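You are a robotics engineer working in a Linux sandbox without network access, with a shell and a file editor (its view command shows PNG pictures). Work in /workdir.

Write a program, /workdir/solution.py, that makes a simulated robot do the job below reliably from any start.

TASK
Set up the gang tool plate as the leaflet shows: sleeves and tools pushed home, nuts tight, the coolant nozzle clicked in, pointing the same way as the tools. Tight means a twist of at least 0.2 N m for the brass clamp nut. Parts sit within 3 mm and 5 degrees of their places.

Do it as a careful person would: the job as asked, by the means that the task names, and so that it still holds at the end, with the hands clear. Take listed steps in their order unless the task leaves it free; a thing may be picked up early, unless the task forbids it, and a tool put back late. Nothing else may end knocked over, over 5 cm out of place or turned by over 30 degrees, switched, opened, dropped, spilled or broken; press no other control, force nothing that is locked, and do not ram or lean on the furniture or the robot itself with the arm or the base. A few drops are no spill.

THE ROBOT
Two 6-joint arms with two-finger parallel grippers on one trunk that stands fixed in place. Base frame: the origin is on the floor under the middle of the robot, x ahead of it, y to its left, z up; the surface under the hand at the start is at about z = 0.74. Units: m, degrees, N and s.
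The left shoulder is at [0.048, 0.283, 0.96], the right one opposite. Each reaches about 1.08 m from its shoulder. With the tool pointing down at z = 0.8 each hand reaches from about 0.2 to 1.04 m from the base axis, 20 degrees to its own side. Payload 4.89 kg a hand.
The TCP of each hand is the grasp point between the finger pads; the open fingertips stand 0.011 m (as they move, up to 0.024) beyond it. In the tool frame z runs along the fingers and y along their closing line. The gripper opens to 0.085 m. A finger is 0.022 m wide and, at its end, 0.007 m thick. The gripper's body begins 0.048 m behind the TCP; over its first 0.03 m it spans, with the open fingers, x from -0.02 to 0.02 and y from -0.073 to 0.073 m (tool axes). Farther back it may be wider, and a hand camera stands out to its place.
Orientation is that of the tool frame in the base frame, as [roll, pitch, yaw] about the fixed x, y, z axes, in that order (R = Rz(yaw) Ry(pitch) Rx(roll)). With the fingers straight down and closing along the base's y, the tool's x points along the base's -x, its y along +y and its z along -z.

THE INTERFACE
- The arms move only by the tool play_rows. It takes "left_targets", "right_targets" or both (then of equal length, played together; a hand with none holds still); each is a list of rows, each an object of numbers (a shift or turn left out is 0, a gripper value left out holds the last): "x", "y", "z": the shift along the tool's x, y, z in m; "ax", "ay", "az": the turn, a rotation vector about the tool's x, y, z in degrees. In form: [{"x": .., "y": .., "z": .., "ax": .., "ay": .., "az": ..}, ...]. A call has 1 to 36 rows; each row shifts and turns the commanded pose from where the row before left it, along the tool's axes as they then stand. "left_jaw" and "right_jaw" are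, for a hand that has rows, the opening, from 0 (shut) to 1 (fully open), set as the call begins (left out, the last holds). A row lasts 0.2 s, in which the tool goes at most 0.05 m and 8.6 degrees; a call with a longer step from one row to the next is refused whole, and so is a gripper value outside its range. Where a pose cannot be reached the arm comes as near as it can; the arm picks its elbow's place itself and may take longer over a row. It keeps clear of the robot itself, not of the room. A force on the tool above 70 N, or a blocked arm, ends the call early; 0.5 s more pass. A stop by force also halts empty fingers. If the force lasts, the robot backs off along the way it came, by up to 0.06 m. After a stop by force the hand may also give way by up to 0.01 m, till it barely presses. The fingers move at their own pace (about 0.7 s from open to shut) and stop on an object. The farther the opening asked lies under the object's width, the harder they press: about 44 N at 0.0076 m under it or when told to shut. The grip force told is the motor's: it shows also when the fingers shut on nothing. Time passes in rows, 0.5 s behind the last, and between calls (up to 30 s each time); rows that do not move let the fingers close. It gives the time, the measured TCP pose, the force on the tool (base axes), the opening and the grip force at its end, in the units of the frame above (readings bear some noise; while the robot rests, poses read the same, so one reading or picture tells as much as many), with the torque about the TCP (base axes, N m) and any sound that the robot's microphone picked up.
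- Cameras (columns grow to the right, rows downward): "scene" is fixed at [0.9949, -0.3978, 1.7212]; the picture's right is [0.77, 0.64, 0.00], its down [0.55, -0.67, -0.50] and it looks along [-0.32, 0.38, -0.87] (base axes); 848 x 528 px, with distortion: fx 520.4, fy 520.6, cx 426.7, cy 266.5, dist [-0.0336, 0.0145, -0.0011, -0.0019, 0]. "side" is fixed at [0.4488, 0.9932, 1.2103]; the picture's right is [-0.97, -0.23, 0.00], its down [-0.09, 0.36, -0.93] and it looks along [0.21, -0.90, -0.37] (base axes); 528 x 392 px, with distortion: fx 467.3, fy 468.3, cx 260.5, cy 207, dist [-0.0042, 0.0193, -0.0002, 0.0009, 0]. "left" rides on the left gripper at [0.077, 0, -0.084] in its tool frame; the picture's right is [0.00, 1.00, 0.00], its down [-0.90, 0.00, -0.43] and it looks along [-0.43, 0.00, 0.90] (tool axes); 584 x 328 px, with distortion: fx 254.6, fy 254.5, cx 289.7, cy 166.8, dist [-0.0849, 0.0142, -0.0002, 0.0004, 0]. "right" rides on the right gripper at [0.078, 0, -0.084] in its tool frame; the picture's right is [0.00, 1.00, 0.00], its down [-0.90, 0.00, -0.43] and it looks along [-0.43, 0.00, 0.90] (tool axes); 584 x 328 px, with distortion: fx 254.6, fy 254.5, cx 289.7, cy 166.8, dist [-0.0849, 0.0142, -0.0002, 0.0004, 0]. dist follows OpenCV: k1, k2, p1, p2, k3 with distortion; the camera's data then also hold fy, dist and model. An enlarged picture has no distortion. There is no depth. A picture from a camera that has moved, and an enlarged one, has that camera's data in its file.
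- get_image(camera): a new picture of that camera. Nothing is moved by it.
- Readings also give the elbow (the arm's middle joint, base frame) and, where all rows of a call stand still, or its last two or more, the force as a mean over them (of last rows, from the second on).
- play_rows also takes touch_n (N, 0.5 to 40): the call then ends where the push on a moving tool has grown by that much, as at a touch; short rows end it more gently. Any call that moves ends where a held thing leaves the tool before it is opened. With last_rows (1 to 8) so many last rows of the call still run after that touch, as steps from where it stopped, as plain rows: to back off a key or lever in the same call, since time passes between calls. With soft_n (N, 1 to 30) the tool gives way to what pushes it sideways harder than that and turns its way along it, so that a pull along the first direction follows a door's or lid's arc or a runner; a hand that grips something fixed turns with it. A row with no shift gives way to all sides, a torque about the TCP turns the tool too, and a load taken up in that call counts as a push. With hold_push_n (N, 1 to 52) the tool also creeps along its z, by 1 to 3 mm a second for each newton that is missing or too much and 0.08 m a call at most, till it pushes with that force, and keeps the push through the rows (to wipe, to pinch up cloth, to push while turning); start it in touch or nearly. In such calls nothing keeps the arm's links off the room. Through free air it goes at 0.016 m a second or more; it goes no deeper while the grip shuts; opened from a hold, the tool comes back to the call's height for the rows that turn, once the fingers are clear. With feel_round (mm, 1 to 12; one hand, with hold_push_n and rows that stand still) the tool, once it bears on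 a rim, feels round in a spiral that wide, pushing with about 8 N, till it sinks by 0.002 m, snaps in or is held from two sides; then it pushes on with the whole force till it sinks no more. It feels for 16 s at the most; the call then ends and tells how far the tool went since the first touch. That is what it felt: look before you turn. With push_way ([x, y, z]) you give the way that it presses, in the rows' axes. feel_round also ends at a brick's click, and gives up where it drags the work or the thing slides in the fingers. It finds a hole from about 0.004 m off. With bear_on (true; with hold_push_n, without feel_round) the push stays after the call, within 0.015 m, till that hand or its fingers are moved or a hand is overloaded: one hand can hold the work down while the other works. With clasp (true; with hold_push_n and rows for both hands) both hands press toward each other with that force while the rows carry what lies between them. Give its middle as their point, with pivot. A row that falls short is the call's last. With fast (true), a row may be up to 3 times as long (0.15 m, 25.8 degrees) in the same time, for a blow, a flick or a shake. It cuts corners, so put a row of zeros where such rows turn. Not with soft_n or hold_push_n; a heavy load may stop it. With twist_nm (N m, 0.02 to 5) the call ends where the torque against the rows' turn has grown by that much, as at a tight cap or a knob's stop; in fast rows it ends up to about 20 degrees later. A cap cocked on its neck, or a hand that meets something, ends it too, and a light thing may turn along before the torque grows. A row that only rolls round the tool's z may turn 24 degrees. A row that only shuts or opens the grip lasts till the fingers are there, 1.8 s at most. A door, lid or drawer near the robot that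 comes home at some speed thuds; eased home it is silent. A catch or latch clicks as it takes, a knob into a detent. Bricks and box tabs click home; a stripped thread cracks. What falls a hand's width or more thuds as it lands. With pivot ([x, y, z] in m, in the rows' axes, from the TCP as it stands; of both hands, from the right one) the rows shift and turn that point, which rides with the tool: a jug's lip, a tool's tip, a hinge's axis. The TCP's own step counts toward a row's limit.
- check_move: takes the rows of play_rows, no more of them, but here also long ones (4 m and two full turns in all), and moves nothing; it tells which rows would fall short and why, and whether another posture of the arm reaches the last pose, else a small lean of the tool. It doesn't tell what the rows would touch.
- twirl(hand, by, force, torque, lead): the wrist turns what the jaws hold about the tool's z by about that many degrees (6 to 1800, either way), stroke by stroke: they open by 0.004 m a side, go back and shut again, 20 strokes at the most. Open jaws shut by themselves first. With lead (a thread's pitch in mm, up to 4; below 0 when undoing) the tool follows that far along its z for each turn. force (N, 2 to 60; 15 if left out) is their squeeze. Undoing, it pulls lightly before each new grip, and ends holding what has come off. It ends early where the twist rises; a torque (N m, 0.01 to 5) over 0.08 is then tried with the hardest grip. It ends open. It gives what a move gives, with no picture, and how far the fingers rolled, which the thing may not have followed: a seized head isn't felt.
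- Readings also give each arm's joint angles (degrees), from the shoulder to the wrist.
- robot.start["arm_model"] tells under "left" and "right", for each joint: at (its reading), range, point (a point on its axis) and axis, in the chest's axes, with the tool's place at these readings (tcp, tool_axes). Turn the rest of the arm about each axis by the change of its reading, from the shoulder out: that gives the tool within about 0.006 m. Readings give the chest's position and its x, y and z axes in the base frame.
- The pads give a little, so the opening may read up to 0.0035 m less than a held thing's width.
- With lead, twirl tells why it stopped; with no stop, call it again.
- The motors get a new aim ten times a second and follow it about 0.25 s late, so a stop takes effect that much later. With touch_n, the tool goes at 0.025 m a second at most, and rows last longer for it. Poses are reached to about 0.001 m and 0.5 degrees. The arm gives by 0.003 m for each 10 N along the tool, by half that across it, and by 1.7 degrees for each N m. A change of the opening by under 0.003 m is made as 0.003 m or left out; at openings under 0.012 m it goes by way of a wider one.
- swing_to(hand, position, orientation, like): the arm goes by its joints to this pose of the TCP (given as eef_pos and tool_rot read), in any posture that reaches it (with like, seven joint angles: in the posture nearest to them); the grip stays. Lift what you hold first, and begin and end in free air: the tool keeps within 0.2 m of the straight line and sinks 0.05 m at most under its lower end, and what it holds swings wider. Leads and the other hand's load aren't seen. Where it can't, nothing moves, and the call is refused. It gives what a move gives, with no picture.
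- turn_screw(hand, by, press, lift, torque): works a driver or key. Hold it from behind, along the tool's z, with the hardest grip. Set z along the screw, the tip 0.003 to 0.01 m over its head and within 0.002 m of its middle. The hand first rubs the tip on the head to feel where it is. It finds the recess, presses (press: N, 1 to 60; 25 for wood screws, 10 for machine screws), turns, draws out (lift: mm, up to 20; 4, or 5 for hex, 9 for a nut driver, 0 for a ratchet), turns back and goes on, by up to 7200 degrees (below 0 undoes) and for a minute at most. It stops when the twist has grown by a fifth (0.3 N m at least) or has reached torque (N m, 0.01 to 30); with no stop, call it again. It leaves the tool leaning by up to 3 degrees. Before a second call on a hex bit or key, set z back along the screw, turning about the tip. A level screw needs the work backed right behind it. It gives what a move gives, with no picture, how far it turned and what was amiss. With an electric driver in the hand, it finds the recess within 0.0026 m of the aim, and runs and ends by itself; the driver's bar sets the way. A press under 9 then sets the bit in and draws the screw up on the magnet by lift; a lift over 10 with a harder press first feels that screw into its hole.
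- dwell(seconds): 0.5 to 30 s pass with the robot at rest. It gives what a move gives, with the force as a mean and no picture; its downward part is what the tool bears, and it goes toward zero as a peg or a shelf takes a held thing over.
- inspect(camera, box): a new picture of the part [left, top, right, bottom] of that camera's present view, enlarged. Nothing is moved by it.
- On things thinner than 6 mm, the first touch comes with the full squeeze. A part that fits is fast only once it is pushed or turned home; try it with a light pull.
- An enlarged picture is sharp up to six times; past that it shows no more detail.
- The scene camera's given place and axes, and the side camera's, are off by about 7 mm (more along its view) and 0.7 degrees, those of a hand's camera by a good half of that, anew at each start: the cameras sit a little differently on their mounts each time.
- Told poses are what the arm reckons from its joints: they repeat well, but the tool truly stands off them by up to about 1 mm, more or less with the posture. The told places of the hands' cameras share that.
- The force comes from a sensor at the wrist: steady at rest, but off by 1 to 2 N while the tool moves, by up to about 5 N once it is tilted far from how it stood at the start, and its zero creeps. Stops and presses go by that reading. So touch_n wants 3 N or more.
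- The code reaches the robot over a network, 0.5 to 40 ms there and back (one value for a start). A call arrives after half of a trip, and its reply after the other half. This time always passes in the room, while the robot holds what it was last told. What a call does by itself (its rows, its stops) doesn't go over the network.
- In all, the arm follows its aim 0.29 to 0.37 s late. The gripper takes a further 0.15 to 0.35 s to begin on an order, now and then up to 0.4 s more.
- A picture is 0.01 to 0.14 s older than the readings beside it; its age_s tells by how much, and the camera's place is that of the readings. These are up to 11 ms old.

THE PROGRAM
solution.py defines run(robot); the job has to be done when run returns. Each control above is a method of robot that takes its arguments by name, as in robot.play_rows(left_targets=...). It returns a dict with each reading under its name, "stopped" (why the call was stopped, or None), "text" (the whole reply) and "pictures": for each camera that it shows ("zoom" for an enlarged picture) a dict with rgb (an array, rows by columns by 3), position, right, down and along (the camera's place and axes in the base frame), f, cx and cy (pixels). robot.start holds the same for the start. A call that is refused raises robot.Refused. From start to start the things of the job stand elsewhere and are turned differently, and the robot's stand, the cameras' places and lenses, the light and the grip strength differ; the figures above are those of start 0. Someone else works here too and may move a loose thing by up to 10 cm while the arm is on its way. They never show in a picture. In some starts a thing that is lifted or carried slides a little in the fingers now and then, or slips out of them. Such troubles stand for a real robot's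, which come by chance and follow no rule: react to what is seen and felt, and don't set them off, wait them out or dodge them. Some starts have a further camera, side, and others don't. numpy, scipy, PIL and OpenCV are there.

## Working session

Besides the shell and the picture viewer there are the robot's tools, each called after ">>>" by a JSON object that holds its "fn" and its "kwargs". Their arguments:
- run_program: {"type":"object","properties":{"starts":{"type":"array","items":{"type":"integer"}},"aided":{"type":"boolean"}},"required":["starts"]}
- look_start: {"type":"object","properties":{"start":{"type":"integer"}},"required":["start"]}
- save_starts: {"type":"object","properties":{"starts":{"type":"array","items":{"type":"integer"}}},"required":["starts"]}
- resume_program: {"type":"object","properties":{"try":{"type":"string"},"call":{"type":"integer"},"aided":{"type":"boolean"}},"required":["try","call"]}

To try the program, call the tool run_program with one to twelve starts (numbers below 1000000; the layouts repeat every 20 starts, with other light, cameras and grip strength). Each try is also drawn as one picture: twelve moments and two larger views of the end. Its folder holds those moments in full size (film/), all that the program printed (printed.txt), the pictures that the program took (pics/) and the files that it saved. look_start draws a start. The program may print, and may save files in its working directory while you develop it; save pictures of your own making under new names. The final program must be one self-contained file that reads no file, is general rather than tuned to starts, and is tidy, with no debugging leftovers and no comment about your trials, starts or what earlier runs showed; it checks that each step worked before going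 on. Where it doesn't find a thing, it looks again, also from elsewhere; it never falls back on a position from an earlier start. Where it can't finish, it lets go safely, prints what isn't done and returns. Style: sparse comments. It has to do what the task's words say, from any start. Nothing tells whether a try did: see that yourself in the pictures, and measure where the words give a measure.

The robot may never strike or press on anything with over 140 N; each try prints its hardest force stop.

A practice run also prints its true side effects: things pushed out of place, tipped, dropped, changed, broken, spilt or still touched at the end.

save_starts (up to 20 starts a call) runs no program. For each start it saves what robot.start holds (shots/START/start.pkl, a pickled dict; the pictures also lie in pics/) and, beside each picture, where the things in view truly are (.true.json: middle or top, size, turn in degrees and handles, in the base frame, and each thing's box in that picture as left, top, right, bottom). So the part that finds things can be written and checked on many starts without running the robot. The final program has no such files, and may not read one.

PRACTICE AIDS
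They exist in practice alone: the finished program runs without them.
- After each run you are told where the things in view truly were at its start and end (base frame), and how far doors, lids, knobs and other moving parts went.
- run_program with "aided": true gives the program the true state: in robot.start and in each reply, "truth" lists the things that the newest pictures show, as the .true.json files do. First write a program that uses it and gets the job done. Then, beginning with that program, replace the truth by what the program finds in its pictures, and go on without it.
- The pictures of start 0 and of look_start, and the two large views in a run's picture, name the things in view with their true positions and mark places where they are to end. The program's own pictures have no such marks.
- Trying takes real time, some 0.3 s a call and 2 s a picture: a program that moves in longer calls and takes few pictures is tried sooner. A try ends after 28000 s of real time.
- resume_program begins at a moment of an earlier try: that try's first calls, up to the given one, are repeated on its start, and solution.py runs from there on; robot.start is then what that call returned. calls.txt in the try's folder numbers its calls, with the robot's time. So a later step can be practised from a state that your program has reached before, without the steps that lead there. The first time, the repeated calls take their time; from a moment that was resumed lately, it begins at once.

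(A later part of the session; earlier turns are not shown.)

```bash
cd /workdir && cat src/h_job.py
```

```text
# ---------------------------------------------------------------- handling

NUT_TORQUE = 0.35
THREAD_PITCH = 1.0
PATIENCE = 9
MOUTH = 3.5             # a part that is this far (mm) past a face has found its hole
# A try at a hole: its forces (N), and how far off (mm) the chamfers still meet.
POKES = {"holder": ((8, 11, 15), 1.4), "nut": ((5, 8, 12), 1.6), "nozzle": ((5, 14, 24, 36), 1.3),
         **{kind: ((4, 7, 11), 2.1) for kind in BORED}}


class Hole:
    """Where a hole and its face are likely to be (mm), from how deep the tries that missed it went."""

    TICKS = np.arange(-3.6, 3.7, 0.2)
    x, y, face = np.meshgrid(TICKS, TICKS, TICKS, indexing="ij")

    def __init__(self, guess, chamfer):
        self.chamfer = chamfer
        spread = (self.x - guess[0]) ** 2 + (self.y - guess[1]) ** 2
        self.chance = (np.exp(-spread / 0.9) + 0.03 * np.exp(-spread / 7)) * np.exp(-self.face ** 2 / 8)

    def likeliest(self):
        chance = gaussian_filter(self.chance.sum(2), 1.2)
        return np.r_[self.TICKS[list(np.unravel_index(chance.argmax(), chance.shape))], 0]

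    def level(self):
        return (self.chance * self.face).sum() / self.chance.sum()

    def missed(self, at, depth):
        """Takes in a try; gives the chance that it has come down on the chamfer."""
        off = np.hypot(self.x - at[0], self.y - at[1])
        error = depth - self.face - 0.85 * np.maximum(0, self.chamfer - off)
        chance = self.chance * (np.exp(-error ** 2 / 0.12) + 0.03) * (1 - 0.85 * np.exp(-(off / 0.5) ** 4))
        self.chance = gaussian_filter(chance / chance.sum(), 0.6)
        return self.chance[off < 0.9].sum()


class Job(Eyes):
    def __init__(self, robot):
        super().__init__(robot)
        self.done = set()
        self.failures = collections.Counter()
        self.bias = collections.defaultdict(lambda: np.zeros(3))        # where holes have lain, for each arm

    def close_on(self, arm, kind, hold, T):
        """Shuts the fingers on a part that the tool's pose T would hold just as planned."""
        arm.grip(0)
        shift = difference(inv(arm.pose) @ T @ hold.G, hold.G) * (1, 0, 1, 0, 1, 0)
        arm.kind, arm.hold = kind, hold._replace(G=nudged(hold.G, shift))
        LOG("closed", kind, arm.width, shift)
        if not arm.holding:
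            arm.grip(max(arm.width, hold.width) + 0.006)
            arm.kind = arm.hold = None
            raise Trouble(f"the fingers didn't close on the {kind}")

    def let_go(self, arm):
        arm.grip(arm.hold.width + 0.008)
        arm.kind = arm.hold = None
        self.back_off(arm)

    def back_off(self, arm):
        arm.move(backed(arm.aim, 0.03), speed=0.01)
        arm.move(backed(arm.aim, STANDOFF - 0.03))

    def reach_in(self, arm, T, start, past=0.0):
        """Moves the open hand along its axis onto T, by touch."""
        arm.settle(np.zeros(3), backed(T, start)[:3, 3], T[:3, 2], 0.0004)
        error = arm.aim @ inv(arm.pose)
        stopped = arm.move(backed(error @ T, 0.004), speed=0.005, touch_n=6)
        stopped = stopped or arm.move(backed(error @ T, -past), speed=0.001, touch_n=4)
        short = (T[:3, 3] - arm.pose[:3, 3]) @ T[:3, 2]
        LOG("reach_in", short, stopped)
        if short > 0.0035:
            raise Trouble("the fingers met something on their way in")
        if past and not stopped:
            arm.move(error @ T)

    def take_hold(self, pick):
        arm, part, H = pick.arm, pick.part, inv(pick.part.T) @ pick.T
        self.travel(arm, backed(pick.T, STANDOFF), max(pick.opening, 0.05))
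        part = self.identify(arm, [part.kind], apply(part.T, np.array(PATCHES[part.kind][1]) * MM), part)
        if part is None:
            self.bench.loose.remove(pick.part)
        self.scan(arm)
        if part not in self.bench.loose:
            raise Moved(f"the {pick.part.kind} isn't where it was")
        if part.spins and pick.part.spins:
            part.T[:3, :3] = swing(pick.part.T[:3, 2], part.T[:3, 2]) @ pick.part.T[:3, :3]
        change = difference(part.T @ H, pick.T)
        if np.linalg.norm(change[:3]) > 0.007 or np.linalg.norm(change[3:]) > 0.12 or part.cradled != pick.part.cradled:
            raise Moved(f"the {part.kind} lies differently")
        T, hull = part.T @ H, apply(part.T, part.shape.hull())
        start = (hull[:, 2].max() + 0.004 - apply(T, empty_hand(pick.hold.width).ends)[:, 2].min()) / -T[2, 2]
        arm.move(backed(T, start), speed=0.02, jaw=pick.opening)
        arm.grip(pick.opening)
        view, screen = arm.view(hull), self.bench.screen(part.T[:3, 3], part)
        seen_at, score = max((fit([view], part.shape, guess, part.slack, reach=0.002, screen=screen)
                              for guess in part.guesses), key=lambda found: found[1])
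        LOG("near", part.kind, score, difference(seen_at, part.T), view=view, T=seen_at)
        turned, part.T = angle(seen_at[:3, 2], part.T[:3, 2]) > 90, seen_at
        if score < 0.4 or turned:
            self.back_off(arm)
            raise Moved(f"the {part.kind} lies differently")
        T = part.T @ H
        arm.move(backed(T, start))
        self.reach_in(arm, T, start, 0.002 if part.cradled else 0.0)
        self.close_on(arm, part.kind, pick.hold, T)
        self.bench.loose.remove(part)

    def fetch(self, pick):
        arm, kind = pick.arm, pick.part.kind
        self.take_hold(pick)
        arm.shift(0.004 * Z, speed=0.004)
        aside = self.planner.way_out(arm, self.hand(arm), pick.part)
        stopped = arm.move(aside, lifted(aside, self.hand(arm)), speed=0.005, touch_n=6)
        if not arm.holding:
            raise Trouble(f"the {kind} has slipped out of the fingers")
        if stopped:
            arm.shift((aside[2, 3] - 0.004 - arm.aim[2, 3]) * Z, speed=0.005)
            self.bench.loose.append(pick.part.at(arm.held))
            self.let_go(arm)
            raise Trouble(f"the {kind} has caught on something")

    def set_down(self, laying):
        arm, place = laying.arm, laying.T @ laying.hold.G
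        self.travel(arm, lifted(place @ inv(arm.hold.G), self.hand(arm)))
        if arm.hold.width != HOSE_WIDTH:
            self.look(arm, [place[:3, 3]])
        T = place @ inv(arm.hold.G)
        if angle(T[:3, 2], laying.T[:3, 2]) > 6:
            raise Trouble(f"the {arm.kind} has turned in the fingers")
        if arm.move(shifted(T, 0.006 * Z), touch_n=6) or not arm.holding:
            raise Trouble(f"the {arm.kind} hasn't come down to the table")
        arm.shift(-0.01 * Z, speed=0.001, touch_n=3.5)

    def lay(self, laying):
        self.set_down(laying)
        self.bench.loose.append(laying.part)
        self.let_go(laying.arm)

    def deepen(self, arm):
        """Rests a part that only the fingertips hold on the table, and takes it again further down."""
        kind, hold, laying = arm.kind, arm.hold, self.planner.laying(arm)
        if laying is None:
            return
        self.set_down(laying)
        self.bench.loose.append(laying.part)
        T, laid = shifted(arm.pose, (laying.part.T[2, 3] - arm.held[2, 3]) * Z), arm.hold.G
        deep = hold._replace(G=shifted(hold.G, -DEEPER * Z))
        arm.kind = arm.hold = None
        arm.grip(hold.width + 0.004)
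        T = T @ laid @ inv(deep.G)
        arm.move(arm.aim @ inv(arm.pose) @ T, speed=0.002, touch_n=5)
        self.close_on(arm, kind, deep, T)
        self.bench.loose.remove(laying.part)
        arm.shift(0.015 * Z, speed=0.005)

    def relocate(self, pick, laying):
        LOG("detour", pick.part.kind, pick.arm.name, pick.T, laying.T)
        self.fetch(pick)
        self.lay(laying)

    def roll_over(self, part):
        """Rolls the nozzle onto its usual side by its hose, or takes it to where there is room for that."""
        pick = self.planner.rolling(part, self.bench.cloud(part, near=part.middle))
        if pick is None:
            return self.relocate(*self.planner.detour(part, lambda *place: cost_of(self.planner.rolling(*place))))
        LOG("detour", "roll", pick.arm.name, pick.T)
        arm = pick.arm
        self.take_hold(pick)
        self.bench.loose.append(Part("nozzle", rolled(arm.held, ROLL[1])))
        G = arm.hold.G
        arm.play([rolled(arm.aim @ G, a) @ inv(G) for a in np.linspace(0, ROLL[0], 24)], touch_n=12)
        LOG("rolled", self.rig.last["stopped"], arm.width, arm.force)
        self.let_go(arm)

    def put_away(self, arm):
        """Lays down whatever the hand holds, or lowers it to the table as it hangs."""
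        part, laying = Part(arm.kind, arm.held), self.planner.laying(arm)
        if laying is not None:
            with contextlib.suppress(Trouble):
                return self.lay(laying)
        hand, cloud = self.hand(arm), self.bench.cloud()
        low = shifted(arm.aim, (TABLE + 0.002 - apply(arm.aim, hand.ends)[:, 2].min()) * Z)
        for at in itertools.islice(self.planner.spots(part), 30):
            T = shifted(low, (at - part.middle) * (1, 1, 0))
            if arm.holding and hand.room(arm, T, cloud) > 0.01 and arm.reaches(lifted(T, hand)):
                with contextlib.suppress(Trouble):
                    self.travel(arm, lifted(T, hand))
                break
        if arm.holding:
            arm.shift((low[2, 3] - arm.aim[2, 3] - 0.01) * Z, speed=0.003, touch_n=4)
        self.let_go(arm)

    def move_plate(self, steps):
        bench = self.bench
        pick, path, blockers = self.planner.plate_move(steps)
        LOG("plate_move", pick.arm.name, path[-1], [part.kind for part in blockers])
        if blockers:
            for part in blockers:
                if part in bench.loose:
                    self.relocate(*self.planner.detour(part, keep_out=path[::4] + path[-1:]))
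            raise Moved("the plate's way has been cleared")
        arm, before = pick.arm, bench.plate
        self.travel(arm, backed(pick.T, STANDOFF), pick.opening)
        if not self.watch_plate(self.scan(arm)):
            self.seek_plate(arm)
        if apart(before, bench.plate) > 0.007 or self.missing():
            raise Moved("things have changed around the plate")
        T = bench.plate @ inv(pick.hold.G)
        arm.move(backed(T, 0.06))
        self.reach_in(arm, T, 0.06)
        self.close_on(arm, "plate", pick.hold, T)
        rise = (0.011 + 0.001 * sum(kind == "holder" for kind, _ in bench.mounted)) * Z
        stopped = arm.shift(rise, speed=0.004) or arm.play([shifted(P @ inv(arm.hold.G), rise) for P in path], touch_n=12)
        if arm.holding:
            arm.shift(-rise, speed=0.002, touch_n=20)
        bench.plate = flat(*arm.held[:2, 3], heading(arm.held[:3, 0]))
        LOG("carried", stopped, bench.plate)
        arm.grip(pick.opening)
        arm.kind = arm.hold = None
        self.back_off(arm)
        if not self.watch_plate(arm.view(), 0.015, 4):
            self.seek_plate(arm)

    def bring(self, step):
        """Fetches a part for the step; None if a part first had to be laid somewhere else."""
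        parts = [part for part in self.bench.loose if part.kind == step[0]]
        self.planner.whim = min(self.failures[step], 3)
        pick = cheapest((pick.cost + apart(part.T, self.bench.plate), pick)
                        for part in parts for pick in self.planner.direct(step, part))
        if pick is not None:
            LOG("pick", step, pick[1].arm.name, pick[1].cost)
            self.fetch(pick[1])
            if pick[1].part.cradled:
                self.deepen(pick[1].arm)
            return pick[1].arm
        for part in parts:
            if part.kind == "nozzle" and upset(part) > 90:
                return self.roll_over(part)
            for thing, test in self.planner.clearings(step, part) + [(part, self.planner.handiness(step, part))]:
                try:
                    detour = self.planner.detour(thing, test)
                except Trouble:
                    continue
                return self.relocate(*detour)
        raise Trouble(f"there is no way to get at a {step[0]}")

    def before_seat(self, arm, step):
        seated = self.planner.seating(arm, arm.hold, step, care=0)
        if seated is None:
            raise Trouble(f"the {step[0]} can't be seated as it is held")
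        return shifted(seated[1], run_up(step[0], self.bench.seat(*step)))

    def to_go(self, arm, step):
        """The way in, and how far the held part still has to go along it."""
        goal, (sign, _, _) = self.bench.seat(*step), ENTRIES[step[0]]
        return sign * goal[:3, 2], (goal[:3, 3] - arm.held[:3, 3]) @ goal[:3, 2] * sign

    def line_up(self, arm, step):
        """Looks at the seat past the held part, then brings the part before it."""
        bench, (kind, station) = self.bench, step
        for _ in range(3):
            above = lifted(self.before_seat(arm, step), self.hand(arm))
            aside, cloud = unit(above[:3, 0] * (1, 1, 0)), bench.cloud(near=above[:3, 3])
            lookouts = [shifted(above, -d * aside) for d in (0.05, 0.035, 0.02)]
            self.travel(arm, next((T for T in lookouts if self.hand(arm).room(arm, T, cloud) > 0.004), above))
            view = self.look(arm, ring(bench.seat(*step)[:3, 3], 0.08))
            if not self.watch_plate(view):
                self.seek_plate(arm)
                continue
            if kind in BORED:
                bench.fit_holder(view, station)
            before = self.before_seat(arm, step)
            stopped = arm.move(lifted(before, self.hand(arm)), speed=0.012)
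            if not (stopped or arm.move(before, speed=0.005, touch_n=8)):
                return
        raise Trouble(f"the {kind} can't be brought before its seat")

    def enter(self, arm, step):
        """Takes the held part to its seat and starts it in."""
        kind, key = step[0], (arm.name, step[0] in BORED)
        for _ in range(2):
            hole = Hole(self.bias[key], POKES[kind][1])
            for tries in range(16):
                if tries % 8 == 0:
                    self.line_up(arm, step)
                found = self.poke(arm, step, hole)
                if found is not None:
                    self.bias[key] += 0.4 * (kind in BORED) * (np.clip(found, -1, 1) - self.bias[key])
                    return
        raise Trouble(f"the {kind} doesn't go in")

    def poke(self, arm, step, hole):
        """Tries the held part at the likeliest place for its hole; gives the offset (mm) if it has gone in."""
        kind, goal = step[0], self.bench.seat(*step)
        way, length, tip = self.to_go(arm, step)[0], ENTRIES[kind][1] * MM, np.array(ENTRIES[kind][2]) * MM
        forces, enough, depths, reckoned = POKES[kind][0], 0.009 if kind in BORED else 0.0045, [], False
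        arm.settle(apply(arm.hold.G, tip), apply(goal, tip + hole.likeliest() * MM) - (length + 0.003) * way, way, 0.0003)
        for force in forces:
            beyond = enough + 0.0015 + 0.0003 * (force - forces[0])
            arm.shift((self.to_go(arm, step)[1] - length + beyond) * way, speed=min(0.002, 0.00014 * force), touch_n=force)
            depth = length - self.to_go(arm, step)[1]
            depths.append(depth)
            offset = (apply(inv(goal) @ arm.held, tip) - tip) * (1, 1, 0) / MM
            LOG("poke", step, offset, depth * 1e3, force, arm.force)
            if not arm.holding:
                raise Trouble(f"the {kind} has slipped out of the fingers")
            if depth > enough:
                return offset
            yielding = kind == "nozzle" and (len(depths) == 1 or depth > depths[0] + 0.0005)
            if not yielding and depth / MM < hole.level() + MOUTH or force == forces[-1]:
                if reckoned or hole.missed(offset, depth / MM) < 0.45:
                    break
                reckoned = True
        arm.shift(-(depth + 0.005) * way, speed=0.002)
        return None

    def push_home(self, arm, step):
        """Pushes a holder, a sleeve or a tool ever harder till it goes no further."""
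        kind = step[0]
        for force in (7, 10, 12, 14, 17, 20) if kind in BORED else (10, 16, 22, 28, 34, 40):
            way, before = self.to_go(arm, step)
            arm.shift((max(before, 0) + 0.002 + 0.0003 * force) * way, speed=0.002 if before > 0.004 else 0.001,
                      touch_n=force)
            left = self.to_go(arm, step)[1]
            LOG("push", step, force, inv(self.bench.seat(*step)) @ arm.held, arm.force, self.rig.clicked)
            if not arm.holding or left < 0.003 and (kind == "holder" or before - left < 0.0008):
                break
            if kind == "holder" and left < 0.013:
                self.wiggle(arm)
            elif left > 0.003:
                self.stir(arm, way, force)

    def click_in(self, arm):
        """Presses the nozzle down ever harder till it clicks."""
        for force in (*range(10, 51, 4), 50, 50):
            if self.rig.clicked or not arm.holding:
                break
            self.bear_down(arm, force)
        for _ in range(2):
            self.bear_down(arm, 0)
        if not self.rig.clicked and not arm.shift(0.02 * Z, speed=0.001, touch_n=9):
            raise Trouble("the nozzle hasn't gone in")

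    def bear_down(self, arm, force):
        """Gives way to the force from the side, and brings the downward one nearer to this."""
        felt = arm.force - arm.tare
        arm.shift(np.r_[0.0002 * felt[:2], 0.00033 * (felt[2] - force)], speed=0.001)
        LOG("push", "nozzle", force, inv(self.bench.seat("nozzle", 0)) @ arm.held, arm.force - arm.tare, self.rig.clicked)

    def stir(self, arm, way, force):
        """Circles while pressing on, which gets a part past a ledge that it has caught on."""
        start, across, give = arm.aim, swing(Z, way), force * (0.00015 + 0.00015 * abs(way[2]))
        arm.play([shifted(start, give * min(1, k / 10) * way + 0.0008 * across @ level(45 * k)) for k in range(1, 20)],
                 touch_n=min(40, force + 6))
        arm.move(shifted(start, way * ((arm.pose[:3, 3] - start[:3, 3]) @ way - 0.001)))

    def wiggle(self, arm):
        """Turns a holder to and fro about its stud till it finds the dowel."""
        stud = apply(inv(arm.pose) @ arm.held, np.array((*STUD_HOLE, 0)) * MM)
        centre = pose(apply(arm.aim, stud))
        start = shifted(arm.aim, -0.002 * Z)
        arm.move(*[centre @ pose(R=turn(Z, a)) @ inv(centre) @ start for a in (3, -3, 0)], spin=1.0)

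    def twirl(self, arm, by, force, torque):
        """Turns a nut; tells whether the twist has risen to the torque."""
        reply = self.rig.call("twirl", hand=arm.name, by=by, force=force, torque=torque, lead=THREAD_PITCH * by / abs(by))
        arm.resync()
        LOG("twirl", reply["text"][reply["text"].index("chest axes") + 70:], arm.pose, arm.width)
        return "rose to the torque" in reply["text"]

    def loosen(self, step):
        """Undoes a tight nut by a turn, so that its holder frees the sleeve."""
        arm = self.regrip(step)
        arm.kind = arm.hold = None
        self.bench.mounted[step] = shifted(seat(*step), THREAD_PITCH * MM * Z)
        self.done.discard(step)
        self.twirl(arm, -360, 40, 4 * NUT_TORQUE)
        arm.grip(0.038)
        self.back_off(arm)

    def tighten(self, arm, step):
        """Runs the nut down its stud till it is tight on the holder."""
        bench, hold = self.bench, holds(resting("nut", RESTS["nut"][0], (0, 0), 0))[0]
        bench.mounted[step] = inv(bench.plate) @ arm.held
        arm.kind = arm.hold = None
        for _ in range(8):
            if arm.pose[2, 2] > -0.9996 or arm.width > 0.03:
                arm.grip(0.038)
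                goal = bench.seat(*step)
                height = max(0.0, (bench.plate @ bench.mounted[step])[2, 3] - goal[2, 3] - 0.001)
                R = down(heading(arm.aim[:3, 0]))
                T = pose(goal[:3, 3] + height * Z, R @ hold.G[:3, :3]) @ inv(hold.G)
                arm.move(shifted(T, 0.002 * Z), T, speed=0.002)
                arm.settle(np.zeros(3), T[:3, 3], -Z)
            tight = self.twirl(arm, 720, 15, NUT_TORQUE)
            view = arm.view(ring(bench.seat(*step)[:3, 3], 0.05))
            bench.fit_holder(view, step[1])
            self.watch_plate(view, 0.002, 0)
            T = self.measure(view, step)
            if T is None:
                break
            bench.mounted[step] = T
            if tight:
                if T[2, 3] - seat(*step)[2, 3] < 0.0015:
                    return self.back_off(arm)
                self.twirl(arm, -240, 40, 4 * NUT_TORQUE)
        arm.grip(0.038)
        raise Trouble("the nut hasn't come tight")

    def regrip(self, step):
        """Takes hold again of a part that is on the plate but not home."""
        bench, mounted = self.bench, self.bench.mounted
        part = Part(step[0], bench.plate @ mounted[step])
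        bench.mounted = {other: T for other, T in mounted.items() if other != step}
        if step[0] in BORED:
            part.T[:3, :3] = bench.seat(*step)[:3, :3]
            bench.mounted.pop(("sleeve", step[1]), None)
        pick = first_grasp(part, self.planner.seatable(step), bench.cloud(near=part.middle))[0]
        bench.mounted = mounted
        if pick is None:
            raise Trouble(f"there is no room to take hold of the {step[0]}")
        arm, H = pick.arm, inv(bench.plate) @ pick.T
        self.travel(arm, backed(pick.T, STANDOFF), pick.opening)
        if not self.watch_plate(arm.view(ring(part.middle, 0.07))):
            self.seek_plate(arm)
            raise Moved("the plate has moved")
        arm.move(backed(bench.plate @ H, 0.04))
        self.reach_in(arm, bench.plate @ H, 0.04)
        self.close_on(arm, step[0], pick.hold, bench.plate @ H)
        del bench.mounted[step]
        if step[0] == "nozzle":
            goal = bench.seat(*step)
            arm.move(pose(arm.held[:3, 3], goal[:3, :3]) @ inv(arm.hold.G), speed=0.002, spin=2)
        return arm

    def note(self, step, T):
        """Enters where a part has been seen on the plate, if at all; tells whether that is home."""
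        kind, mounted = step[0], self.bench.mounted
        if T is None:
            mounted.pop(step, None)
            return False
        goal = seat(*step, None if kind == "holder" else mounted.get(("holder", step[1])))
        error = inv(goal) @ T
        proud = -ENTRIES[kind][0] * error[2, 3]
        straight = kind not in ("holder", "nozzle") or angle(error[:3, 0], X) < 3.5
        home = straight and proud < (0.0018 if kind in BORED else 0.0028)
        mounted[step] = T if not home else flat(*T[:2, 3], heading(T[:3, 0]), goal[2, 3]) if kind == "holder" else goal
        return home

    def check(self, arm, steps):
        """Measures parts on the plate from where the hand is; tells whether they are all home."""
        bench = self.bench
        view = arm.view(np.vstack([ring(bench.seat(*step)[:3, 3], 0.06) for step in steps]
                                  + [apply(bench.seat(*step), SHAPES[step[0]].hull()) for step in steps]))
        if not self.watch_plate(view, 0.008, 2):
            self.seek_plate(arm)
            raise Moved("the plate has moved")
        amiss = []
        for step in steps:
            held_up = step[0] in ("holder", "nozzle") or ("holder", step[1]) in bench.mounted
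            if held_up and step[0] in BORED:
                bench.fit_holder(view, step[1], step)
            if not self.note(step, self.measure(view, step) if held_up else None):
                amiss.append(step)
        self.done -= set(amiss)
        return not amiss

    def review(self, steps):
        """Looks over these parts' places on the plate, station by station."""
        steps = [step for step in steps if step[0] != "holder" or step not in self.done]
        for station in range(4):
            for here in ([step for step in steps if step[1] == station and step[0] != "nozzle"],
                         [step for step in steps if step[0] == "nozzle" and station == 3]):
                if here:
                    arm, T = self.planner.viewpoint(here[0])
                    self.travel(arm, T, OPEN)
                    self.check(arm, here)

    def located(self, step):
        return step in self.bench.mounted or any(part.kind == step[0] for part in self.bench.loose)

    def work(self, step):
        bench, steps = self.bench, [s for s in STEPS if s not in self.done]
        if bench.plate is not None and (self.failures[step] >= 1 or not self.located(step)):
            self.review([step])
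        if bench.plate is None or not self.located(step):
            self.survey()
            if bench.plate is None or not self.located(step):
                raise Trouble(f"the {step[0]} or the plate is not to be seen")
        limit, care = 1.6 + 0.4 * len(bench.mounted), 1 if bench.mounted else 2
        if not self.planner.workable(bench.plate, steps, limit, care, self.rig.arms):
            self.move_plate(steps)
            raise Moved("the plate has been moved to where there is room")
        if step[0] in BORED and ("nut", step[1]) in self.done:
            self.loosen(("nut", step[1]))
        covered, tool = [step], (LEAFLET_ORDER[step[1]], step[1])
        if step[0] == "sleeve" and step in bench.mounted and tool in bench.mounted:
            covered, step = [step, tool], tool          # the tool's collar pushes the sleeve
        if step in bench.mounted:
            arm = self.regrip(step)
        else:
            arm = self.bring(step)
            if arm is None:
                raise Moved("a part has been laid somewhere else")
            self.rig.clicked = False
            self.enter(arm, step)
        if step[0] == "nut":
            arm.shift(-(self.to_go(arm, step)[1] + 0.001) * Z, speed=0.001, touch_n=4)
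            self.tighten(arm, step)
        else:
            if step[0] == "nozzle":
                self.click_in(arm)
            else:
                self.push_home(arm, step)
            goal = bench.seat(*step)
            way, left = self.to_go(arm, step)
            if arm.holding:
                bench.mounted[step] = inv(bench.plate) @ shifted(goal, -max(left, 0) * way)
            self.let_go(arm)
        unheard = step[0] == "nozzle" and not self.rig.clicked and self.failures[step] < PATIENCE - 2
        if not self.check(arm, covered) or unheard:
            raise Trouble(f"the {step[0]} isn't home")
        self.done.update(covered)

    def recover(self):
        """Frees the hands and looks at the place where things went wrong."""
        for arm in self.rig.arms:
            if arm.holding:
                self.put_away(arm)
            elif arm.aim[2, 3] < 1.03:
                if arm.hold is not None:
                    arm.grip(arm.hold.width + 0.008)
                arm.kind = arm.hold = None
                if apply(arm.pose, self.hand(arm).ends)[:, 2].min() < TABLE + CLEAR - 0.01:
                    self.back_off(arm)
                x, y, _ = arm.aim[:3, 3]
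                T = pose((np.clip(x - 0.06, 0.45, 0.74), y, 1.04), down(180))
                if arm.reaches(T):
                    self.travel(arm, T, OPEN)
                    self.scan(arm)

    def attempt(self, step, action):
        try:
            action(step)
            return True
        except Moved as news:
            LOG("moved", step, news)
            self.failures[step] += 0.3
            self.bench.disturbed |= self.failures[step] > 1
        except Trouble as trouble:
            LOG("trouble", step, trouble)
            self.failures[step] += 1
            self.bench.disturbed = True
            for _ in range(3):
                try:
                    self.recover()
                    if self.failures[step] % 3 >= 2 or self.missing() and self.failures[step] < 2:
                        self.survey()
                    break
                except Trouble as trouble:
                    LOG("recovery", trouble)
        return False

    def run(self):
        for arm in self.rig.arms:
            self.attempt(arm, self.calibrate)
        for stage in (tuple(STEPS[:12]), tuple(STEPS[:16]), tuple(STEPS)):
            reviewed = False
            while self.failures[stage] < 3 and not (reviewed and self.done.issuperset(stage)):
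                step = next((step for step in stage if step not in self.done), None)
                if step is None:
                    reviewed = self.attempt(stage, self.review)
                    self.failures[stage] += 0.5
                elif self.failures[step] < PATIENCE:
                    self.attempt(step, self.work)
                    reviewed = False
                else:
                    break
        for arm in self.rig.arms:
            self.attempt(arm, self.park)
        undone = [f"{kind} {station + 1}" for kind, station in STEPS if (kind, station) not in self.done]
        print("Not done: " + ", ".join(undone) if undone else "The gang tool plate is set up.")


def run(robot):
    Job(robot).run()
```

```bash
cd /workdir && cat src/e_bench.py
```

```text
# ---------------------------------------------------------------- what is on the bench

CELL = 0.005
CELLS = np.stack(np.meshgrid(np.arange(0.22, 1.3, CELL), np.arange(-0.85, 0.87, CELL), [TABLE],
                             indexing="ij"), -1)[:, :, 0]
EASEL_CLOUD = EASEL.points(0.012)
EASEL_CLOUD = EASEL_CLOUD[EASEL_CLOUD[:, 2] > -0.001]


def seen(views, masks):
    """The cells of the table's plane that lie in the mask in any of the views."""
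    layer = np.zeros(CELLS.shape[:2], bool)
    for view, mask in zip(views, masks):
        uv = view.project(CELLS.reshape(-1, 3)).reshape(*layer.shape, 2)
        layer |= view.inside(uv) & (view.sample(uv, (mask & ~view.own_hand).astype(np.float32)) > 0.6)
    return layer


def bare_table(views):
    table = seen(views, (view.masks["table"] for view in views))
    return cv2.morphologyEx(table.astype(np.uint8), cv2.MORPH_OPEN, np.ones((2, 2))) > 0


def share(layer, yaw, *boxes):
    """For each cell, the mean of a map over boxes (x0, x1, y0, y1 in mm) laid there at this yaw."""
    r = int(np.ceil(max(np.hypot(max(-b[0], b[1]), max(-b[2], b[3])) for b in boxes) * MM / CELL))
    i, j = np.mgrid[-r:r + 1, -r:r + 1] * CELL / MM
    c, s, _ = level(yaw)
    u, v = c * i + s * j, c * j - s * i
    kernel = np.any([(u >= x0) & (u <= x1) & (v >= y0) & (v <= y1) for x0, x1, y0, y1 in boxes], axis=0)
    return cv2.filter2D(layer.astype(np.float32), -1, (kernel / kernel.sum()).astype(np.float32),
                        borderType=cv2.BORDER_REPLICATE)


def peaks(merits, yaws, least, count, spacing):
    """The best places, well apart, in maps of merit for each yaw."""
    merit, which = np.max(merits, axis=0), np.argmax(merits, axis=0)
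    for _ in range(count):
        at = np.unravel_index(merit.argmax(), merit.shape)
        if merit[at] < least:
            return
        yield flat(*CELLS[at][:2], yaws[which[at]])
        merit[np.linalg.norm(CELLS - CELLS[at], axis=-1) < spacing] = -1


def within(T, P, boxes):
    """Whether any of the points lies in one of the boxes (mm) of the frame T."""
    u, v, _ = apply(inv(T), P).T / MM
    return any(((u >= x0) & (u <= x1) & (v >= y0) & (v <= y1)).any() for x0, x1, y0, y1 in boxes)


class Hand:
    """The hand at some opening, with what it holds, for checks of room."""

    def __init__(self, width, load=None, G=None):
        self.shape = hand_shape(width)
        ends = finger_shape(width)
        self.body = np.vstack(self.shape.corners()[len(ends.solids):])
        if load is not None:
            self.shape.add(load, G, edges=False)
            ends.add(load, G, edges=False)
        self.ends = ends.hull()
        hull = self.shape.hull()
        self.low, self.high = hull.min(0) - 0.03, hull.max(0) + 0.03

    def room(self, arm, T, cloud, floor=0.0008):
        """The gap to the nearest obstacle, up to 2 cm; below zero where the pose can't be taken."""
        stance = posture(arm.side, T)
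        if stance is None or stance[3][:, 2].min() < TABLE + 0.12:
            return -1.0
        if apply(T, self.ends)[:, 2].min() < TABLE + floor or apply(T, self.body)[:, 2].min() < TABLE + floor + 0.008:
            return -1.0
        local = (cloud[:, :3] - T[:3, 3]) @ T[:3, :3]
        near = ((local > self.low) & (local < self.high)).all(1)
        gap = (self.shape.distance(local[near]) - cloud[near, 3]).min(initial=0.02)
        tall = cloud[cloud[:, 2] > stance[3][:, 2].min() - 0.09, :3]
        return min(gap, np.linalg.norm(tall[:, None] - stance[3], axis=-1).min(initial=1.0) - 0.07)


@functools.lru_cache(maxsize=64)
def empty_hand(width):
    return Hand(width)


def padded(P, pad):
    return np.c_[P, np.full(len(P), pad)]


class Bench:
    def __init__(self):
        self.plate = None
        self.mounted = {}           # (kind, station): pose on the plate
        self.loose = []
        self.cradles = []           # the parts as they lay in them
        self.disturbed = False      # whether parts may have fallen or been knocked
        self.easels = []
        self.top = self.free = np.zeros(CELLS.shape[:2], bool)
        self.fixed = np.zeros((0, 4))

    def seat(self, kind, station):
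        return self.plate @ seat(kind, station, self.mounted.get(("holder", station)))

    def assembly(self, *without):
        shape = Shape().add(PLATE, np.eye(4))
        for step, T in self.mounted.items():
            if step not in without:
                shape.add(SHAPES[step[0]], T)
        return shape

    def screen(self, around, without=None, plate=True):
        """The known things that may hide something at this place."""
        shape = Shape()
        for part in self.loose:
            if part is not without and np.linalg.norm(part.T[:3, 3] - around) < 0.25:
                shape.add(part.shape, part.T, edges=False)
        if plate and self.plate is not None and np.linalg.norm(self.plate[:3, 3] - around) < 0.3:
            shape.add(self.assembly(), self.plate, edges=False)
        return shape

    def cloud(self, target=None, movable=True, plate=True, near=None, on_board=True, radius=0.14):
        """Points on the obstacles other than the target, each with the gap that it asks for."""
        fixed = self.fixed
        if on_board and target is not None:
            coarse = (np.linalg.norm(fixed[:, :3] - target.middle, axis=1) < 0.075) & (fixed[:, 3] == 0)
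            if not target.cradled and target.floor != TABLE + BOARD:
                coarse &= (fixed[:, 2] > TABLE + 2 * BOARD) & any(apart(c.T, target.T) < 0.11 for c in self.cradles)
            posts = [padded(apply(c.T, POSTS[c.kind]), 0.0005) for c in self.cradles if not target.cradled]
            fixed = np.vstack([fixed[~coarse]] + posts)
        clouds = [fixed] + [padded(apply(part.T, CLOUDS[part.kind]), 0.0025) for part in self.loose
                            if part is not target and (movable or part.cradled)]
        if plate and self.plate is not None:
            clouds.append(padded(apply(self.plate, CLOUDS["plate"]), 0.0003))
            clouds += [padded(apply(self.plate @ T, CLOUDS[kind]), 0.0003) for (kind, _), T in self.mounted.items()]
        cloud = np.vstack(clouds)
        if near is not None:
            cloud = cloud[np.linalg.norm(cloud[:, :2] - near[:2], axis=1) < radius + 2 * (cloud[:, 2] - TABLE)]
        return cloud

    def known_pixels(self, view, grow=3, holders=True):
        things = [(part.shape, part.T) for part in self.loose] + [(EASEL, T) for T in self.easels]
        if self.plate is not None:
            things += [(SHAPES[kind], self.plate @ T) for (kind, _), T in self.mounted.items() if holders or kind != "holder"]
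        mask = np.zeros(view.rgb.shape[:2], bool)
        for shape, T in things:
            mask |= view.covered(shape, T)
        return widened(mask, grow)

    def floors(self, view, at):
        """The heights of what a part at this place may lie on."""
        around = view.project(ring(at, 0.028) + ring(at, 0.04))
        floors = [floor for floor, colour in ((TABLE + BOARD, "wood"), (TABLE, "table"))
                  if view.sample(around, view.masks[colour].astype(np.float32)).mean() > 0.2]
        if self.plate is not None and within(self.plate, [at], [(-165, 165, -45, 45)]):
            floors.append(TABLE + 0.016)
        return floors or [TABLE]

    def read(self, view, kinds, at, known, second_view):
        """The likeliest part of these kinds at a place in a close view, and its score."""
        floors, screen = self.floors(view, at), self.screen(at, known)
        found = [] if known is None else [polished(view, known, screen)]
        if not found or found[0][1] < 0.75:
            found += [recognise(view, kind, at, floors, screen) for kind in kinds]
        part, score = max(found, key=lambda reading: reading[1])
        sure = self.borne(part) and score > (0.6 if part.cradled else 0.74)
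        other = self.disturbed and not sure and second_view()
        if not other:
            return part, score
        found = [rated([view, other], part, screen) for part, _ in found if self.borne(part)]
        least = max((score for _, score in found), default=0.0) + 0.1
        for kind in kinds:
            part, score = recognise_askew([view, other], kind, at, screen)
            lowest = apply(part.T, part.shape.hull())[:, 2].min()
            part.floor = max((floor for floor in floors if floor < lowest + 0.004), default=TABLE)
            found.append((next(filter(self.borne, settled(part, floors)), part),
                          score * (score > least and TABLE - 0.008 < lowest < TABLE + 0.065)))
        return max(found, key=lambda reading: reading[1])

    def borne(self, part):
        """False for a part that is read as lying in a cradle where there is none."""
        return not part.cradled or any(c.kind == part.kind and apart(c.T, part.T) < 0.008
                                       and angle(c.T[:3, 2], part.T[:3, 2]) < 12 for c in self.cradles)

    def chart(self, views):
        """Maps the free table top, the easels, the plate and all else from overlapping wide views."""
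        table, wood = bare_table(views), seen(views, (view.masks["wood"] for view in views))
        _, labels, stats, _ = cv2.connectedComponentsWithStats(table.astype(np.uint8))
        cells = np.argwhere(labels == 1 + stats[1:, 4].argmax())[:, ::-1].astype(np.int32)
        self.top = cv2.fillConvexPoly(np.zeros(table.shape, np.uint8), cv2.convexHull(cells), 1) > 0
        self.find_easels(views, seen(views, (view.masks["pale"] for view in views)) & ~table, table)
        self.find_plate(views)
        known = [self.known_pixels(view, 4) for view in views]
        if self.plate is not None:
            known = [mask | view.covered(PLATE, self.plate, 4) for view, mask in zip(views, known)]
        other = seen(views, (~mask for mask in known)) & ~table
        other = cv2.morphologyEx(other.astype(np.uint8), cv2.MORPH_OPEN, np.ones((3, 3))) > 0
        self.free = self.top & ~other
        clutter = other & widened(self.top, 6)
        board = widened(~widened(~widened(wood, 4), 16), 22)
        clouds = [padded(CELLS[cells] + height * Z, 0.0) for cells, height in (
            (clutter, BOARD), (clutter & ~(board & widened(table, 3)), 0.028), (clutter & ~widened(wood, 3), 0.042))]
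        for T in self.easels:
            clouds.append(padded(apply(T, EASEL_CLOUD), 0.008))
            u, v, _ = np.moveaxis(apply(inv(T), CELLS), -1, 0)
            self.free &= ~((u > -0.005) & (abs(v) < 0.22))
        ahead = self.easels[0] if self.easels else flat(0, 0, 0)
        back = apply(inv(ahead), CELLS[self.top])[:, 0].max()
        wall = grid((Y, 1.0, 0.025), (Z, 0.3, 0.025)) + (back + 0.005, 0, 0.3)
        self.fixed = np.vstack(clouds + [padded(apply(ahead, wall), 0.01)])

    def find_easels(self, views, pale, table):
        yaws = np.arange(-36, 37, 3)
        merits = [share(pale, yaw, (5, 110, -205, 205)) - share(pale, yaw, (-25, -5, -205, 205))
                  + 0.5 * share(table, yaw, (-25, -5, -205, 205), (0, 40, 220, 240), (0, 40, -240, -220)) for yaw in yaws]
        self.easels = []
        for T in peaks(merits, yaws, 1.05, 2, 0.3):
            if T[0, 3] > 0.65:
                showing = sorted(views, key=lambda view: -len(view.outline(EASEL, T)[0]))[:3]
                self.easels.append(fit(showing, EASEL, T, (8, 8, 0.1, 0.01, 0.01, 2), reach=0.01)[0])

    def find_plate(self, views):
        solid = seen(views, (~view.masks["wood"] for view in views)) & ~bare_table(views) & self.top
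        solid &= seen(views, (view.masks["pale"] for view in views)) | ~seen(views, (view.masks["wood"] for view in views))
        for T in self.easels:
            u, v, _ = np.moveaxis(apply(inv(T), CELLS), -1, 0)
            solid = solid & ~((u > 0) & (abs(v) < 0.24))
        yaws, best = np.arange(0, 180, 3), (None, 0.5)
        rim = [(-175, 175, 43, 60), (-175, 175, -60, -43), (163, 180, -43, 43), (-180, -163, -43, 43)]
        merits = [share(solid, yaw, (-152, 152, -32, 32)) - 0.6 * share(solid, yaw, *rim) for yaw in yaws]
        for guess in [self.plate] * (self.plate is not None) + list(peaks(merits, yaws, 0.5, 5, 0.12)):
            for T in (guess, guess @ pose(R=turn(Z, 180))):
                showing = sorted(views, key=lambda view: -view.outline(PLATE, T)[3].sum())[:3]
                found = [self.fit_plate(view, T, 0.03, 6) for view in showing]
                score = np.mean([score for _, score in found])
                if score > best[1]:
                    best = max(found, key=lambda f: f[1])[0], score
            if best[1] > 0.72:
                break
        self.plate = best[0]
        if self.plate is not None:
            self.loose = [part for part in self.loose
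                          if self.assembly().distance(apply(inv(self.plate) @ part.T, CORES[part.kind])).min() > -0.003]

    def fit_plate(self, view, T, play, turns):
        """The plate's pose in a view, sought within play (m) and turns (degrees) of T, and its score."""
        shape, screen, step = self.assembly(), self.screen(T[:3, 3], plate=False), max(0.001, play / 15)
        shifts = grid((T[:3, 0], play, step), (T[:3, 1], 0.6 * play, step))
        tried = [slide(view, shape, T @ pose(R=turn(Z, yaw)), shifts, step, screen)
                 for yaw in np.arange(-turns, turns + 0.1, 1.0)]
        starts = [T] + [start for start, _ in sorted(tried, key=lambda found: -found[1])[:3]]
        slack = (play / MM / 5, play / MM / 5, 1, 0.1, 0.1, 2)
        fits = [fit([view], shape, start, slack, reach=2 * step, screen=screen, prior=T) for start in starts]
        found, score = max(fits, key=lambda fitted: fitted[1] - 0.04 * min(1.0, apart(fitted[0], T) / 0.002))
        hand = pose(view.tool[:3, 3])
        found = hand @ pose(R=swing(found[:3, 2], Z)) @ inv(hand) @ found       # the camera's tilt is about the pads
        return flat(found[0, 3], found[1, 3], heading(found[:3, 0])), score

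    def fit_holder(self, view, station, *without):
        """Follows how a holder, with what it carries, has turned on its stud."""
        key, stud = ("holder", station), pose(np.array((*STUD_HOLE, 22)) * MM)
        riders = [step for step in self.mounted if step[1] == station and step[0] not in ("nut", "nozzle")]
        shape, before = Shape(), self.mounted[key]
        for step in riders:
            if step not in without:
                shape.add(SHAPES[step[0]], inv(before @ stud) @ self.mounted[step])
        screen = Shape().add(self.assembly(*(set(riders) - set(without))), self.plate, edges=False)
        start = self.plate @ pose((seat(*key) @ stud)[:3, 3], before[:3, :3])
        T, score = max((fit([view], shape, start @ pose(R=turn(Z, a)), (0.3, 0.3, 0.3, 0.05, 0.05, 1.2), None, 0.0015,
                            screen, start) for a in (0, -1.5, 1.5)), key=lambda found: found[1])
        if score > 0.45:
            T = inv(self.plate) @ T
            now = flat(*T[:2, 3], heading(T[:3, 0]), (before @ stud)[2, 3]) @ inv(stud)
            for step in riders:
                self.mounted[step] = now @ inv(before) @ self.mounted[step]
        return score
```

```bash
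cd /workdir && cat src/d_colour.py && grep -n "RESTS\|NOZZLE\|JET" src/a_geom.py
```

```text
# ---------------------------------------------------------------- finding parts

# Each kind's coloured patch (mm): colour, middle, least and most half-width, how far the middle may be misjudged.
PATCHES = {
    "nozzle": ("blue", (7, 0, 64), 3, 13, 16), "blue": ("blue", (0, 0, -7), 3, 15, 4),
    "red": ("red", (0, 0, -7), 3, 15, 4), "green": ("green", (0, 0, -7), 2.5, 15, 4),
    "sleeve": ("bronze", (0, 0, 6), 5, 20, 10), "nut": ("gold", (0, 0, 11), 4, 19, 6),
    "yellow": ("gold", (0, 0, -7), 4, 19, 4), "holder": ("dark", (0, 0, 20), 14, 48, 14),
}
PAINTED = {"nozzle": Shape(), "holder": HOLDER, "nut": NUT, "sleeve": SLEEVE,
           **{colour: Shape().rod((0, 0, -13.7), (0, 0, -0.3), 19.6) for colour in TOOLS}}
PAINTED["nozzle"].solids = [NOZZLE.solids[i] for i in (2, 4, 5, 6)]
SKINS = {kind: shape.points(0.003) for kind, shape in PAINTED.items()}
CORES = {kind: np.vstack([apply(F, grid((X, h[0] / 2, h[0] / 2), (Y, h[1] / 2, h[1] / 2), (Z, 0.7 * h[2], 0.003)))
                          for F, h, _ in shape.solids]) for kind, shape in SHAPES.items()}


class Part:
    """A loose part: at rest on a level floor, in its cradle, or askew against something."""

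    def __init__(self, kind, T, floor=TABLE, cradled=False, askew=False):
        self.kind, self.shape, self.T, self.floor = kind, SHAPES[kind], T, floor
        self.cradled, self.askew = cradled, askew

    def at(self, T):
        if self.askew and self.kind not in ("holder", "nozzle"):
            T = pose(T[:3, 3], turn(Z, heading(T[:3, 2])) @ turn(Y, angle(T[:3, 2], Z)))
        return Part(self.kind, T, self.floor, self.cradled, self.askew)

    @property
    def middle(self):
        return apply(self.T, self.shape.hull().mean(0))

    @property
    def spins(self):
        """Whether it looks the same however it is turned on its support."""
        return self.kind != "holder" and abs(self.T[2, 2]) > 0.9

    @property
    def guesses(self):
        """Its pose, and for a tool the reversed one, which looks much alike."""
        return [self.T] + [self.T @ END_FOR_END] * (self.kind in TOOLS)

    @property
    def slack(self):
        """How far it may be from its reckoned pose, given that it rests on something."""
        if self.askew:
            return 10, 10, 0.3, 1, 1, 8
        height, tilt = (0.4, 0.3) if self.cradled or self.kind in ("holder", "nut") else (0.8, 2.5)
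        if self.kind == "nozzle":
            height, tilt = 0.03, 1.0
        return 10, 10, height, tilt, tilt, 0.01 if self.spins else 8


def painted_share(view, kind, T, screen=None, least=0.6):
    """How much of a part's coloured patch shows that colour; None if too little of it is in view."""
    P = apply(T, SKINS[kind][~SHAPES[kind].hides(apply(inv(T), view.eye), SKINS[kind], -0.0004)])
    uv = view.project(P)
    shown = view.inside(uv, 0) & (view.sample(uv, view.own_hand.astype(np.float32)) < 0.5)
    if screen is not None:
        shown &= ~screen.hides(view.eye, P, -0.0002)
    if shown.mean() < least:
        return None
    mask = widened(view.masks[PATCHES[kind][0]], int(np.ceil(0.0007 * view.f / np.linalg.norm(P[0] - view.eye))))
    return view.sample(uv[shown], mask.astype(np.float32)).mean()


def blotches(view, mask, least, most, ground, blind):
    """Middles of the patches of a mask that have a part's size, lie on the ground and are in full view."""
    mask = cv2.morphologyEx(mask.astype(np.uint8), cv2.MORPH_CLOSE, np.ones((3, 3), np.uint8))
    count, labels, stats, centres = cv2.connectedComponentsWithStats(mask)
    depth = cv2.distanceTransform(mask, cv2.DIST_L2, 3)
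    for k in range(1, count):
        at = view.on_level(centres[k], TABLE + 0.015)[0]
        if stats[k, 4] < 12 or not (0.28 < at[0] < 1.15 and abs(at[1]) < 0.82):
            continue
        patch, scale = labels == k, view.f * MM / ((at - view.eye) @ view.T[:3, 2])
        if not least <= depth[patch].max() / scale <= most or (patch & blind).any():
            continue
        if ground[widened(patch, int(min(12 * scale, 25))) & ~widened(patch, 3)].mean() > 0.35:
            weight = cv2.GaussianBlur(patch.astype(np.float32), (0, 0), 14 * scale)
            yield view.on_level(cv2.minMaxLoc(weight)[3], TABLE + 0.015)[0]


def filled_share(view, kind, T):
    """How much of a part's picture shows neither table nor wood."""
    uv = view.project(apply(T, CORES[kind]))
    return (1 - view.sample(uv, view.bare))[view.inside(uv, 0)].sum() / len(uv)


def rated(views, part, screen, reach=0.003, slack=None):
    """A part fitted to the views from where it is thought to be, and a score for its edges and colours."""
    T, score = fit(views, part.shape, part.T, slack or part.slack, reach=reach, screen=screen)
    painted = np.mean([painted_share(view, part.kind, T, screen, 0.4) or 0.0 for view in views])
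    filled = np.mean([filled_share(view, part.kind, T) for view in views])
    return part.at(T), score * min(1.0, painted / 0.5) * min(1.0, filled / 0.85)


def polished(view, part, screen):
    """The best of the fits that start near the part's pose."""
    found = [rated([view], part, screen)]
    if found[0][1] < 0.8:
        centre, shifts = pose(part.middle), grid((X, 0.004, 0.001), (Y, 0.004, 0.001))
        for guess, yaw in itertools.product(part.guesses, [0] if part.spins else (0, -3, 3, -6, 6)):
            T = slide(view, part.shape, centre @ pose(R=turn(Z, yaw)) @ inv(centre) @ guess, shifts, 0.001, screen)[0]
            found.append(rated([view], part.at(T), screen))
    return max(found, key=lambda fitted: fitted[1])


def density(view, kind, at):
    """The mask of a kind's colour, blurred to the size that its patch has at this place."""
    colour, _, _, size, _ = PATCHES[kind]
    return cv2.GaussianBlur(view.masks[colour].astype(np.float32), (0, 0), 0.4 * size * view.scale(at))


def patch_pixel(view, kind, at):
    near = cv2.circle(np.zeros(view.rgb.shape[:2], np.uint8), np.round(view.project(at)[0]).astype(int).tolist(),
                      int(14 * view.scale(at)), 1, -1)
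    return cv2.minMaxLoc(density(view, kind, at), near)[3]


def ways_to_rest(kind, floors):
    cradled = [(CRADLE, TABLE, True)] * (TABLE + BOARD in floors and kind in BORED)
    return cradled + [(rest, floor, False) for rest in RESTS[kind] for floor in floors]


def settled(part, floors):
    """The resting parts that an askew one is as good as."""
    for rest, floor, cradled in ways_to_rest(part.kind, floors):
        up, centre = part.T[:3, :3] @ rest[2, :3], pose(part.middle)
        T = centre @ pose(R=swing(up, Z)) @ inv(centre) @ part.T
        drop = T[2, 3] - floor - rest[2, 3]
        if angle(up, Z) < 5 and abs(drop) < 0.003:
            yield Part(part.kind, shifted(T, -drop * Z), floor, cradled)


def recognise(view, kind, at, floors, screen):
    """The best reading of the patch near this place as a resting part of this kind, and its score."""
    _, patch, _, _, play = PATCHES[kind]
    shape, best, uv = SHAPES[kind], (Part(kind, pose(at)), 0.0), patch_pixel(view, kind, at)
    shifts = grid((X, play * MM, 0.002), (Y, play * MM, 0.002))
    ways = ways_to_rest(kind, floors)
    for rest, floor, cradled in ways:
        middle = apply(rest, np.array(patch) * MM)
        x, y, _ = view.on_level(uv, floor + middle[2])[0]
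        tried = []
        for yaw in [0] if Part(kind, rest).spins else range(0, 360, 6):
            T, merit = slide(view, shape, flat(x, y, yaw, floor) @ shifted(rest, -middle * (1, 1, 0)), shifts, 0.002, screen)
            tried.append((T, merit * filled_share(view, kind, T)))
        tops = [tried[k] for k in range(len(tried)) if tried[k][1] >= max(tried[k - 1][1], tried[(k + 1) % len(tried)][1])]
        fits = [rated([view], Part(kind, T, floor, cradled), screen) for T, _ in sorted(tops, key=lambda top: -top[1])[:6]]
        part, score = max(fits, key=lambda fitted: fitted[1])
        if 0.25 < score < 0.8:
            part, score = polished(view, part, screen)
        score *= 1.0 if rest is ways[0][0] else 0.82
        if score > best[1]:
            best = part, score
        if best[1] > 0.8 or cradled and best[1] > 0.56:
            break
    return best


def joined(mask, uv, gap, radius):
    """Some of the pixels of a mask that hang together with this one, across small gaps."""
    labels = cv2.connectedComponents(widened(mask, int(gap)).astype(np.uint8))[1]
    pixels = np.argwhere((labels == labels[uv[::-1]]) & mask)[:, ::-1]
    pixels = np.vstack([uv, pixels[np.linalg.norm(pixels - uv, axis=1) < radius]])
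    return pixels[::len(pixels) // 100 + 1]


def silhouette(view, kind, at, screen):
    """The middle of the patch near this place, and far points behind all that hangs together with it."""
    uv, scale = patch_pixel(view, kind, at), view.scale(at)
    painted = joined(view.masks[PATCHES[kind][0]], uv, 2 * scale, 50 * scale)
    solid = widened(~widened((view.bare > 0) | view.own_hand, int(scale)), int(scale))
    behind = view.on_level(joined(solid, uv, scale, 65 * scale), TABLE)
    behind = np.vstack([view.on_level(painted[::2], TABLE), behind[~screen.hides(view.eye, behind, 0.002)]])
    return painted.mean(0), 2 * behind - view.eye


def slants(kind):
    """Ways in which a part may be tipped out of its rests."""
    found = {}
    for rest, way, tilt in itertools.product(RESTS[kind][:3], (90, 270, 0, 180), (0, 12, 24, 38)):
        R = turn(level(way), tilt) @ rest[:3, :3]
        found.setdefault(tuple(R[2].round(1)) if kind in ("holder", "nozzle") else round(angle(R[2], Z) / 11), R)
    return found.values()


def recognise_askew(views, kind, at, screen):
    """The best reading of a patch in two views as a part at any height and slant, and its score."""
    (first, second), shape, centre = views, SHAPES[kind], pose(np.array(PATCHES[kind][1]) * MM)
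    uv, behind = silhouette(first, kind, at, screen)
    ray = np.vstack([first.on_level(uv, TABLE + height) for height in np.arange(0.008, 0.08, 0.001)])
    at = ray[second.sample(second.project(ray), density(second, kind, at)).argmax()]
    uv, behind_too = silhouette(second, kind, at, screen)
    at, sight = ray[np.linalg.norm(second.project(ray) - uv, axis=1).argmin()], unit(at - first.eye)

    def covering(T):
        return np.mean([shape.hides(apply(inv(T), view.eye), apply(inv(T), P), 0.002).mean()
                        for view, P in zip(views, (behind, behind_too))])

    seeds, fits, luck = [], [], np.random.default_rng(0)
    for R, yaw, depth in itertools.product(slants(kind), range(0, 360, 6), (-0.005, 0, 0.005)):
        T = pose(at + depth * sight, turn(Z, yaw) @ R) @ inv(centre)
        P = apply(T, CLOUDS[kind])
        spill = np.mean([view.sample(view.project(P), view.bare) for view in views])
        seeds.append(((spill - 1) * covering(T) * (P[:, 2].min() > TABLE - 0.006), Part(kind, T, askew=True)))
    parents = [part for _, part in by_cost(seeds)[:80]]
    for spread in (0.3, 1.5, 1, 1, 0.5):
        for parent in parents:
            step = np.r_[luck.normal(0, 0.0012, 3) + luck.normal(0, 0.002) * sight, luck.normal(0, 0.05, 3)]
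            start = parent.at(nudged(parent.T @ centre, spread * step) @ inv(centre))
            part, score = rated(views, start, screen, 0.002, (10, 10, 10, 8, 8, 8))
            fits.append((-score * covering(part.T) ** 2, part, score))
        fits, leaders = by_cost(fits), []
        for _, part, _ in fits:
            if all(np.linalg.norm(difference(part.T, other.T)[3:]) > 0.2 for other in leaders[:4]):
                leaders.append(part)
        parents = 5 * leaders[:4] + 10 * leaders[:1]
    return fits[0][1:]
277:JET = (49.2, 0, 74.6)
278:NOZZLE = Shape().rod((0, 0, 0), (0, 0, 30), 20, (0.6, 1.5)).rod((0, 0, 0), (0, 0, -9), 7.9, (None, 1.2))
279:NOZZLE.rod((0, 0, 30), (0, 0, 46), 9.6).rod((34, 0, 77.2), JET, 12.2, (None, 0.3), 4)
281:    NOZZLE.rod((_a[0], 0, _a[1]), (_b[0], 0, _b[1]), 13, outline=False)
283:SHAPES = {"plate": PLATE, "holder": HOLDER, "sleeve": SLEEVE, "nut": NUT, "nozzle": NOZZLE, **TOOLS}
315:RESTS = {
```

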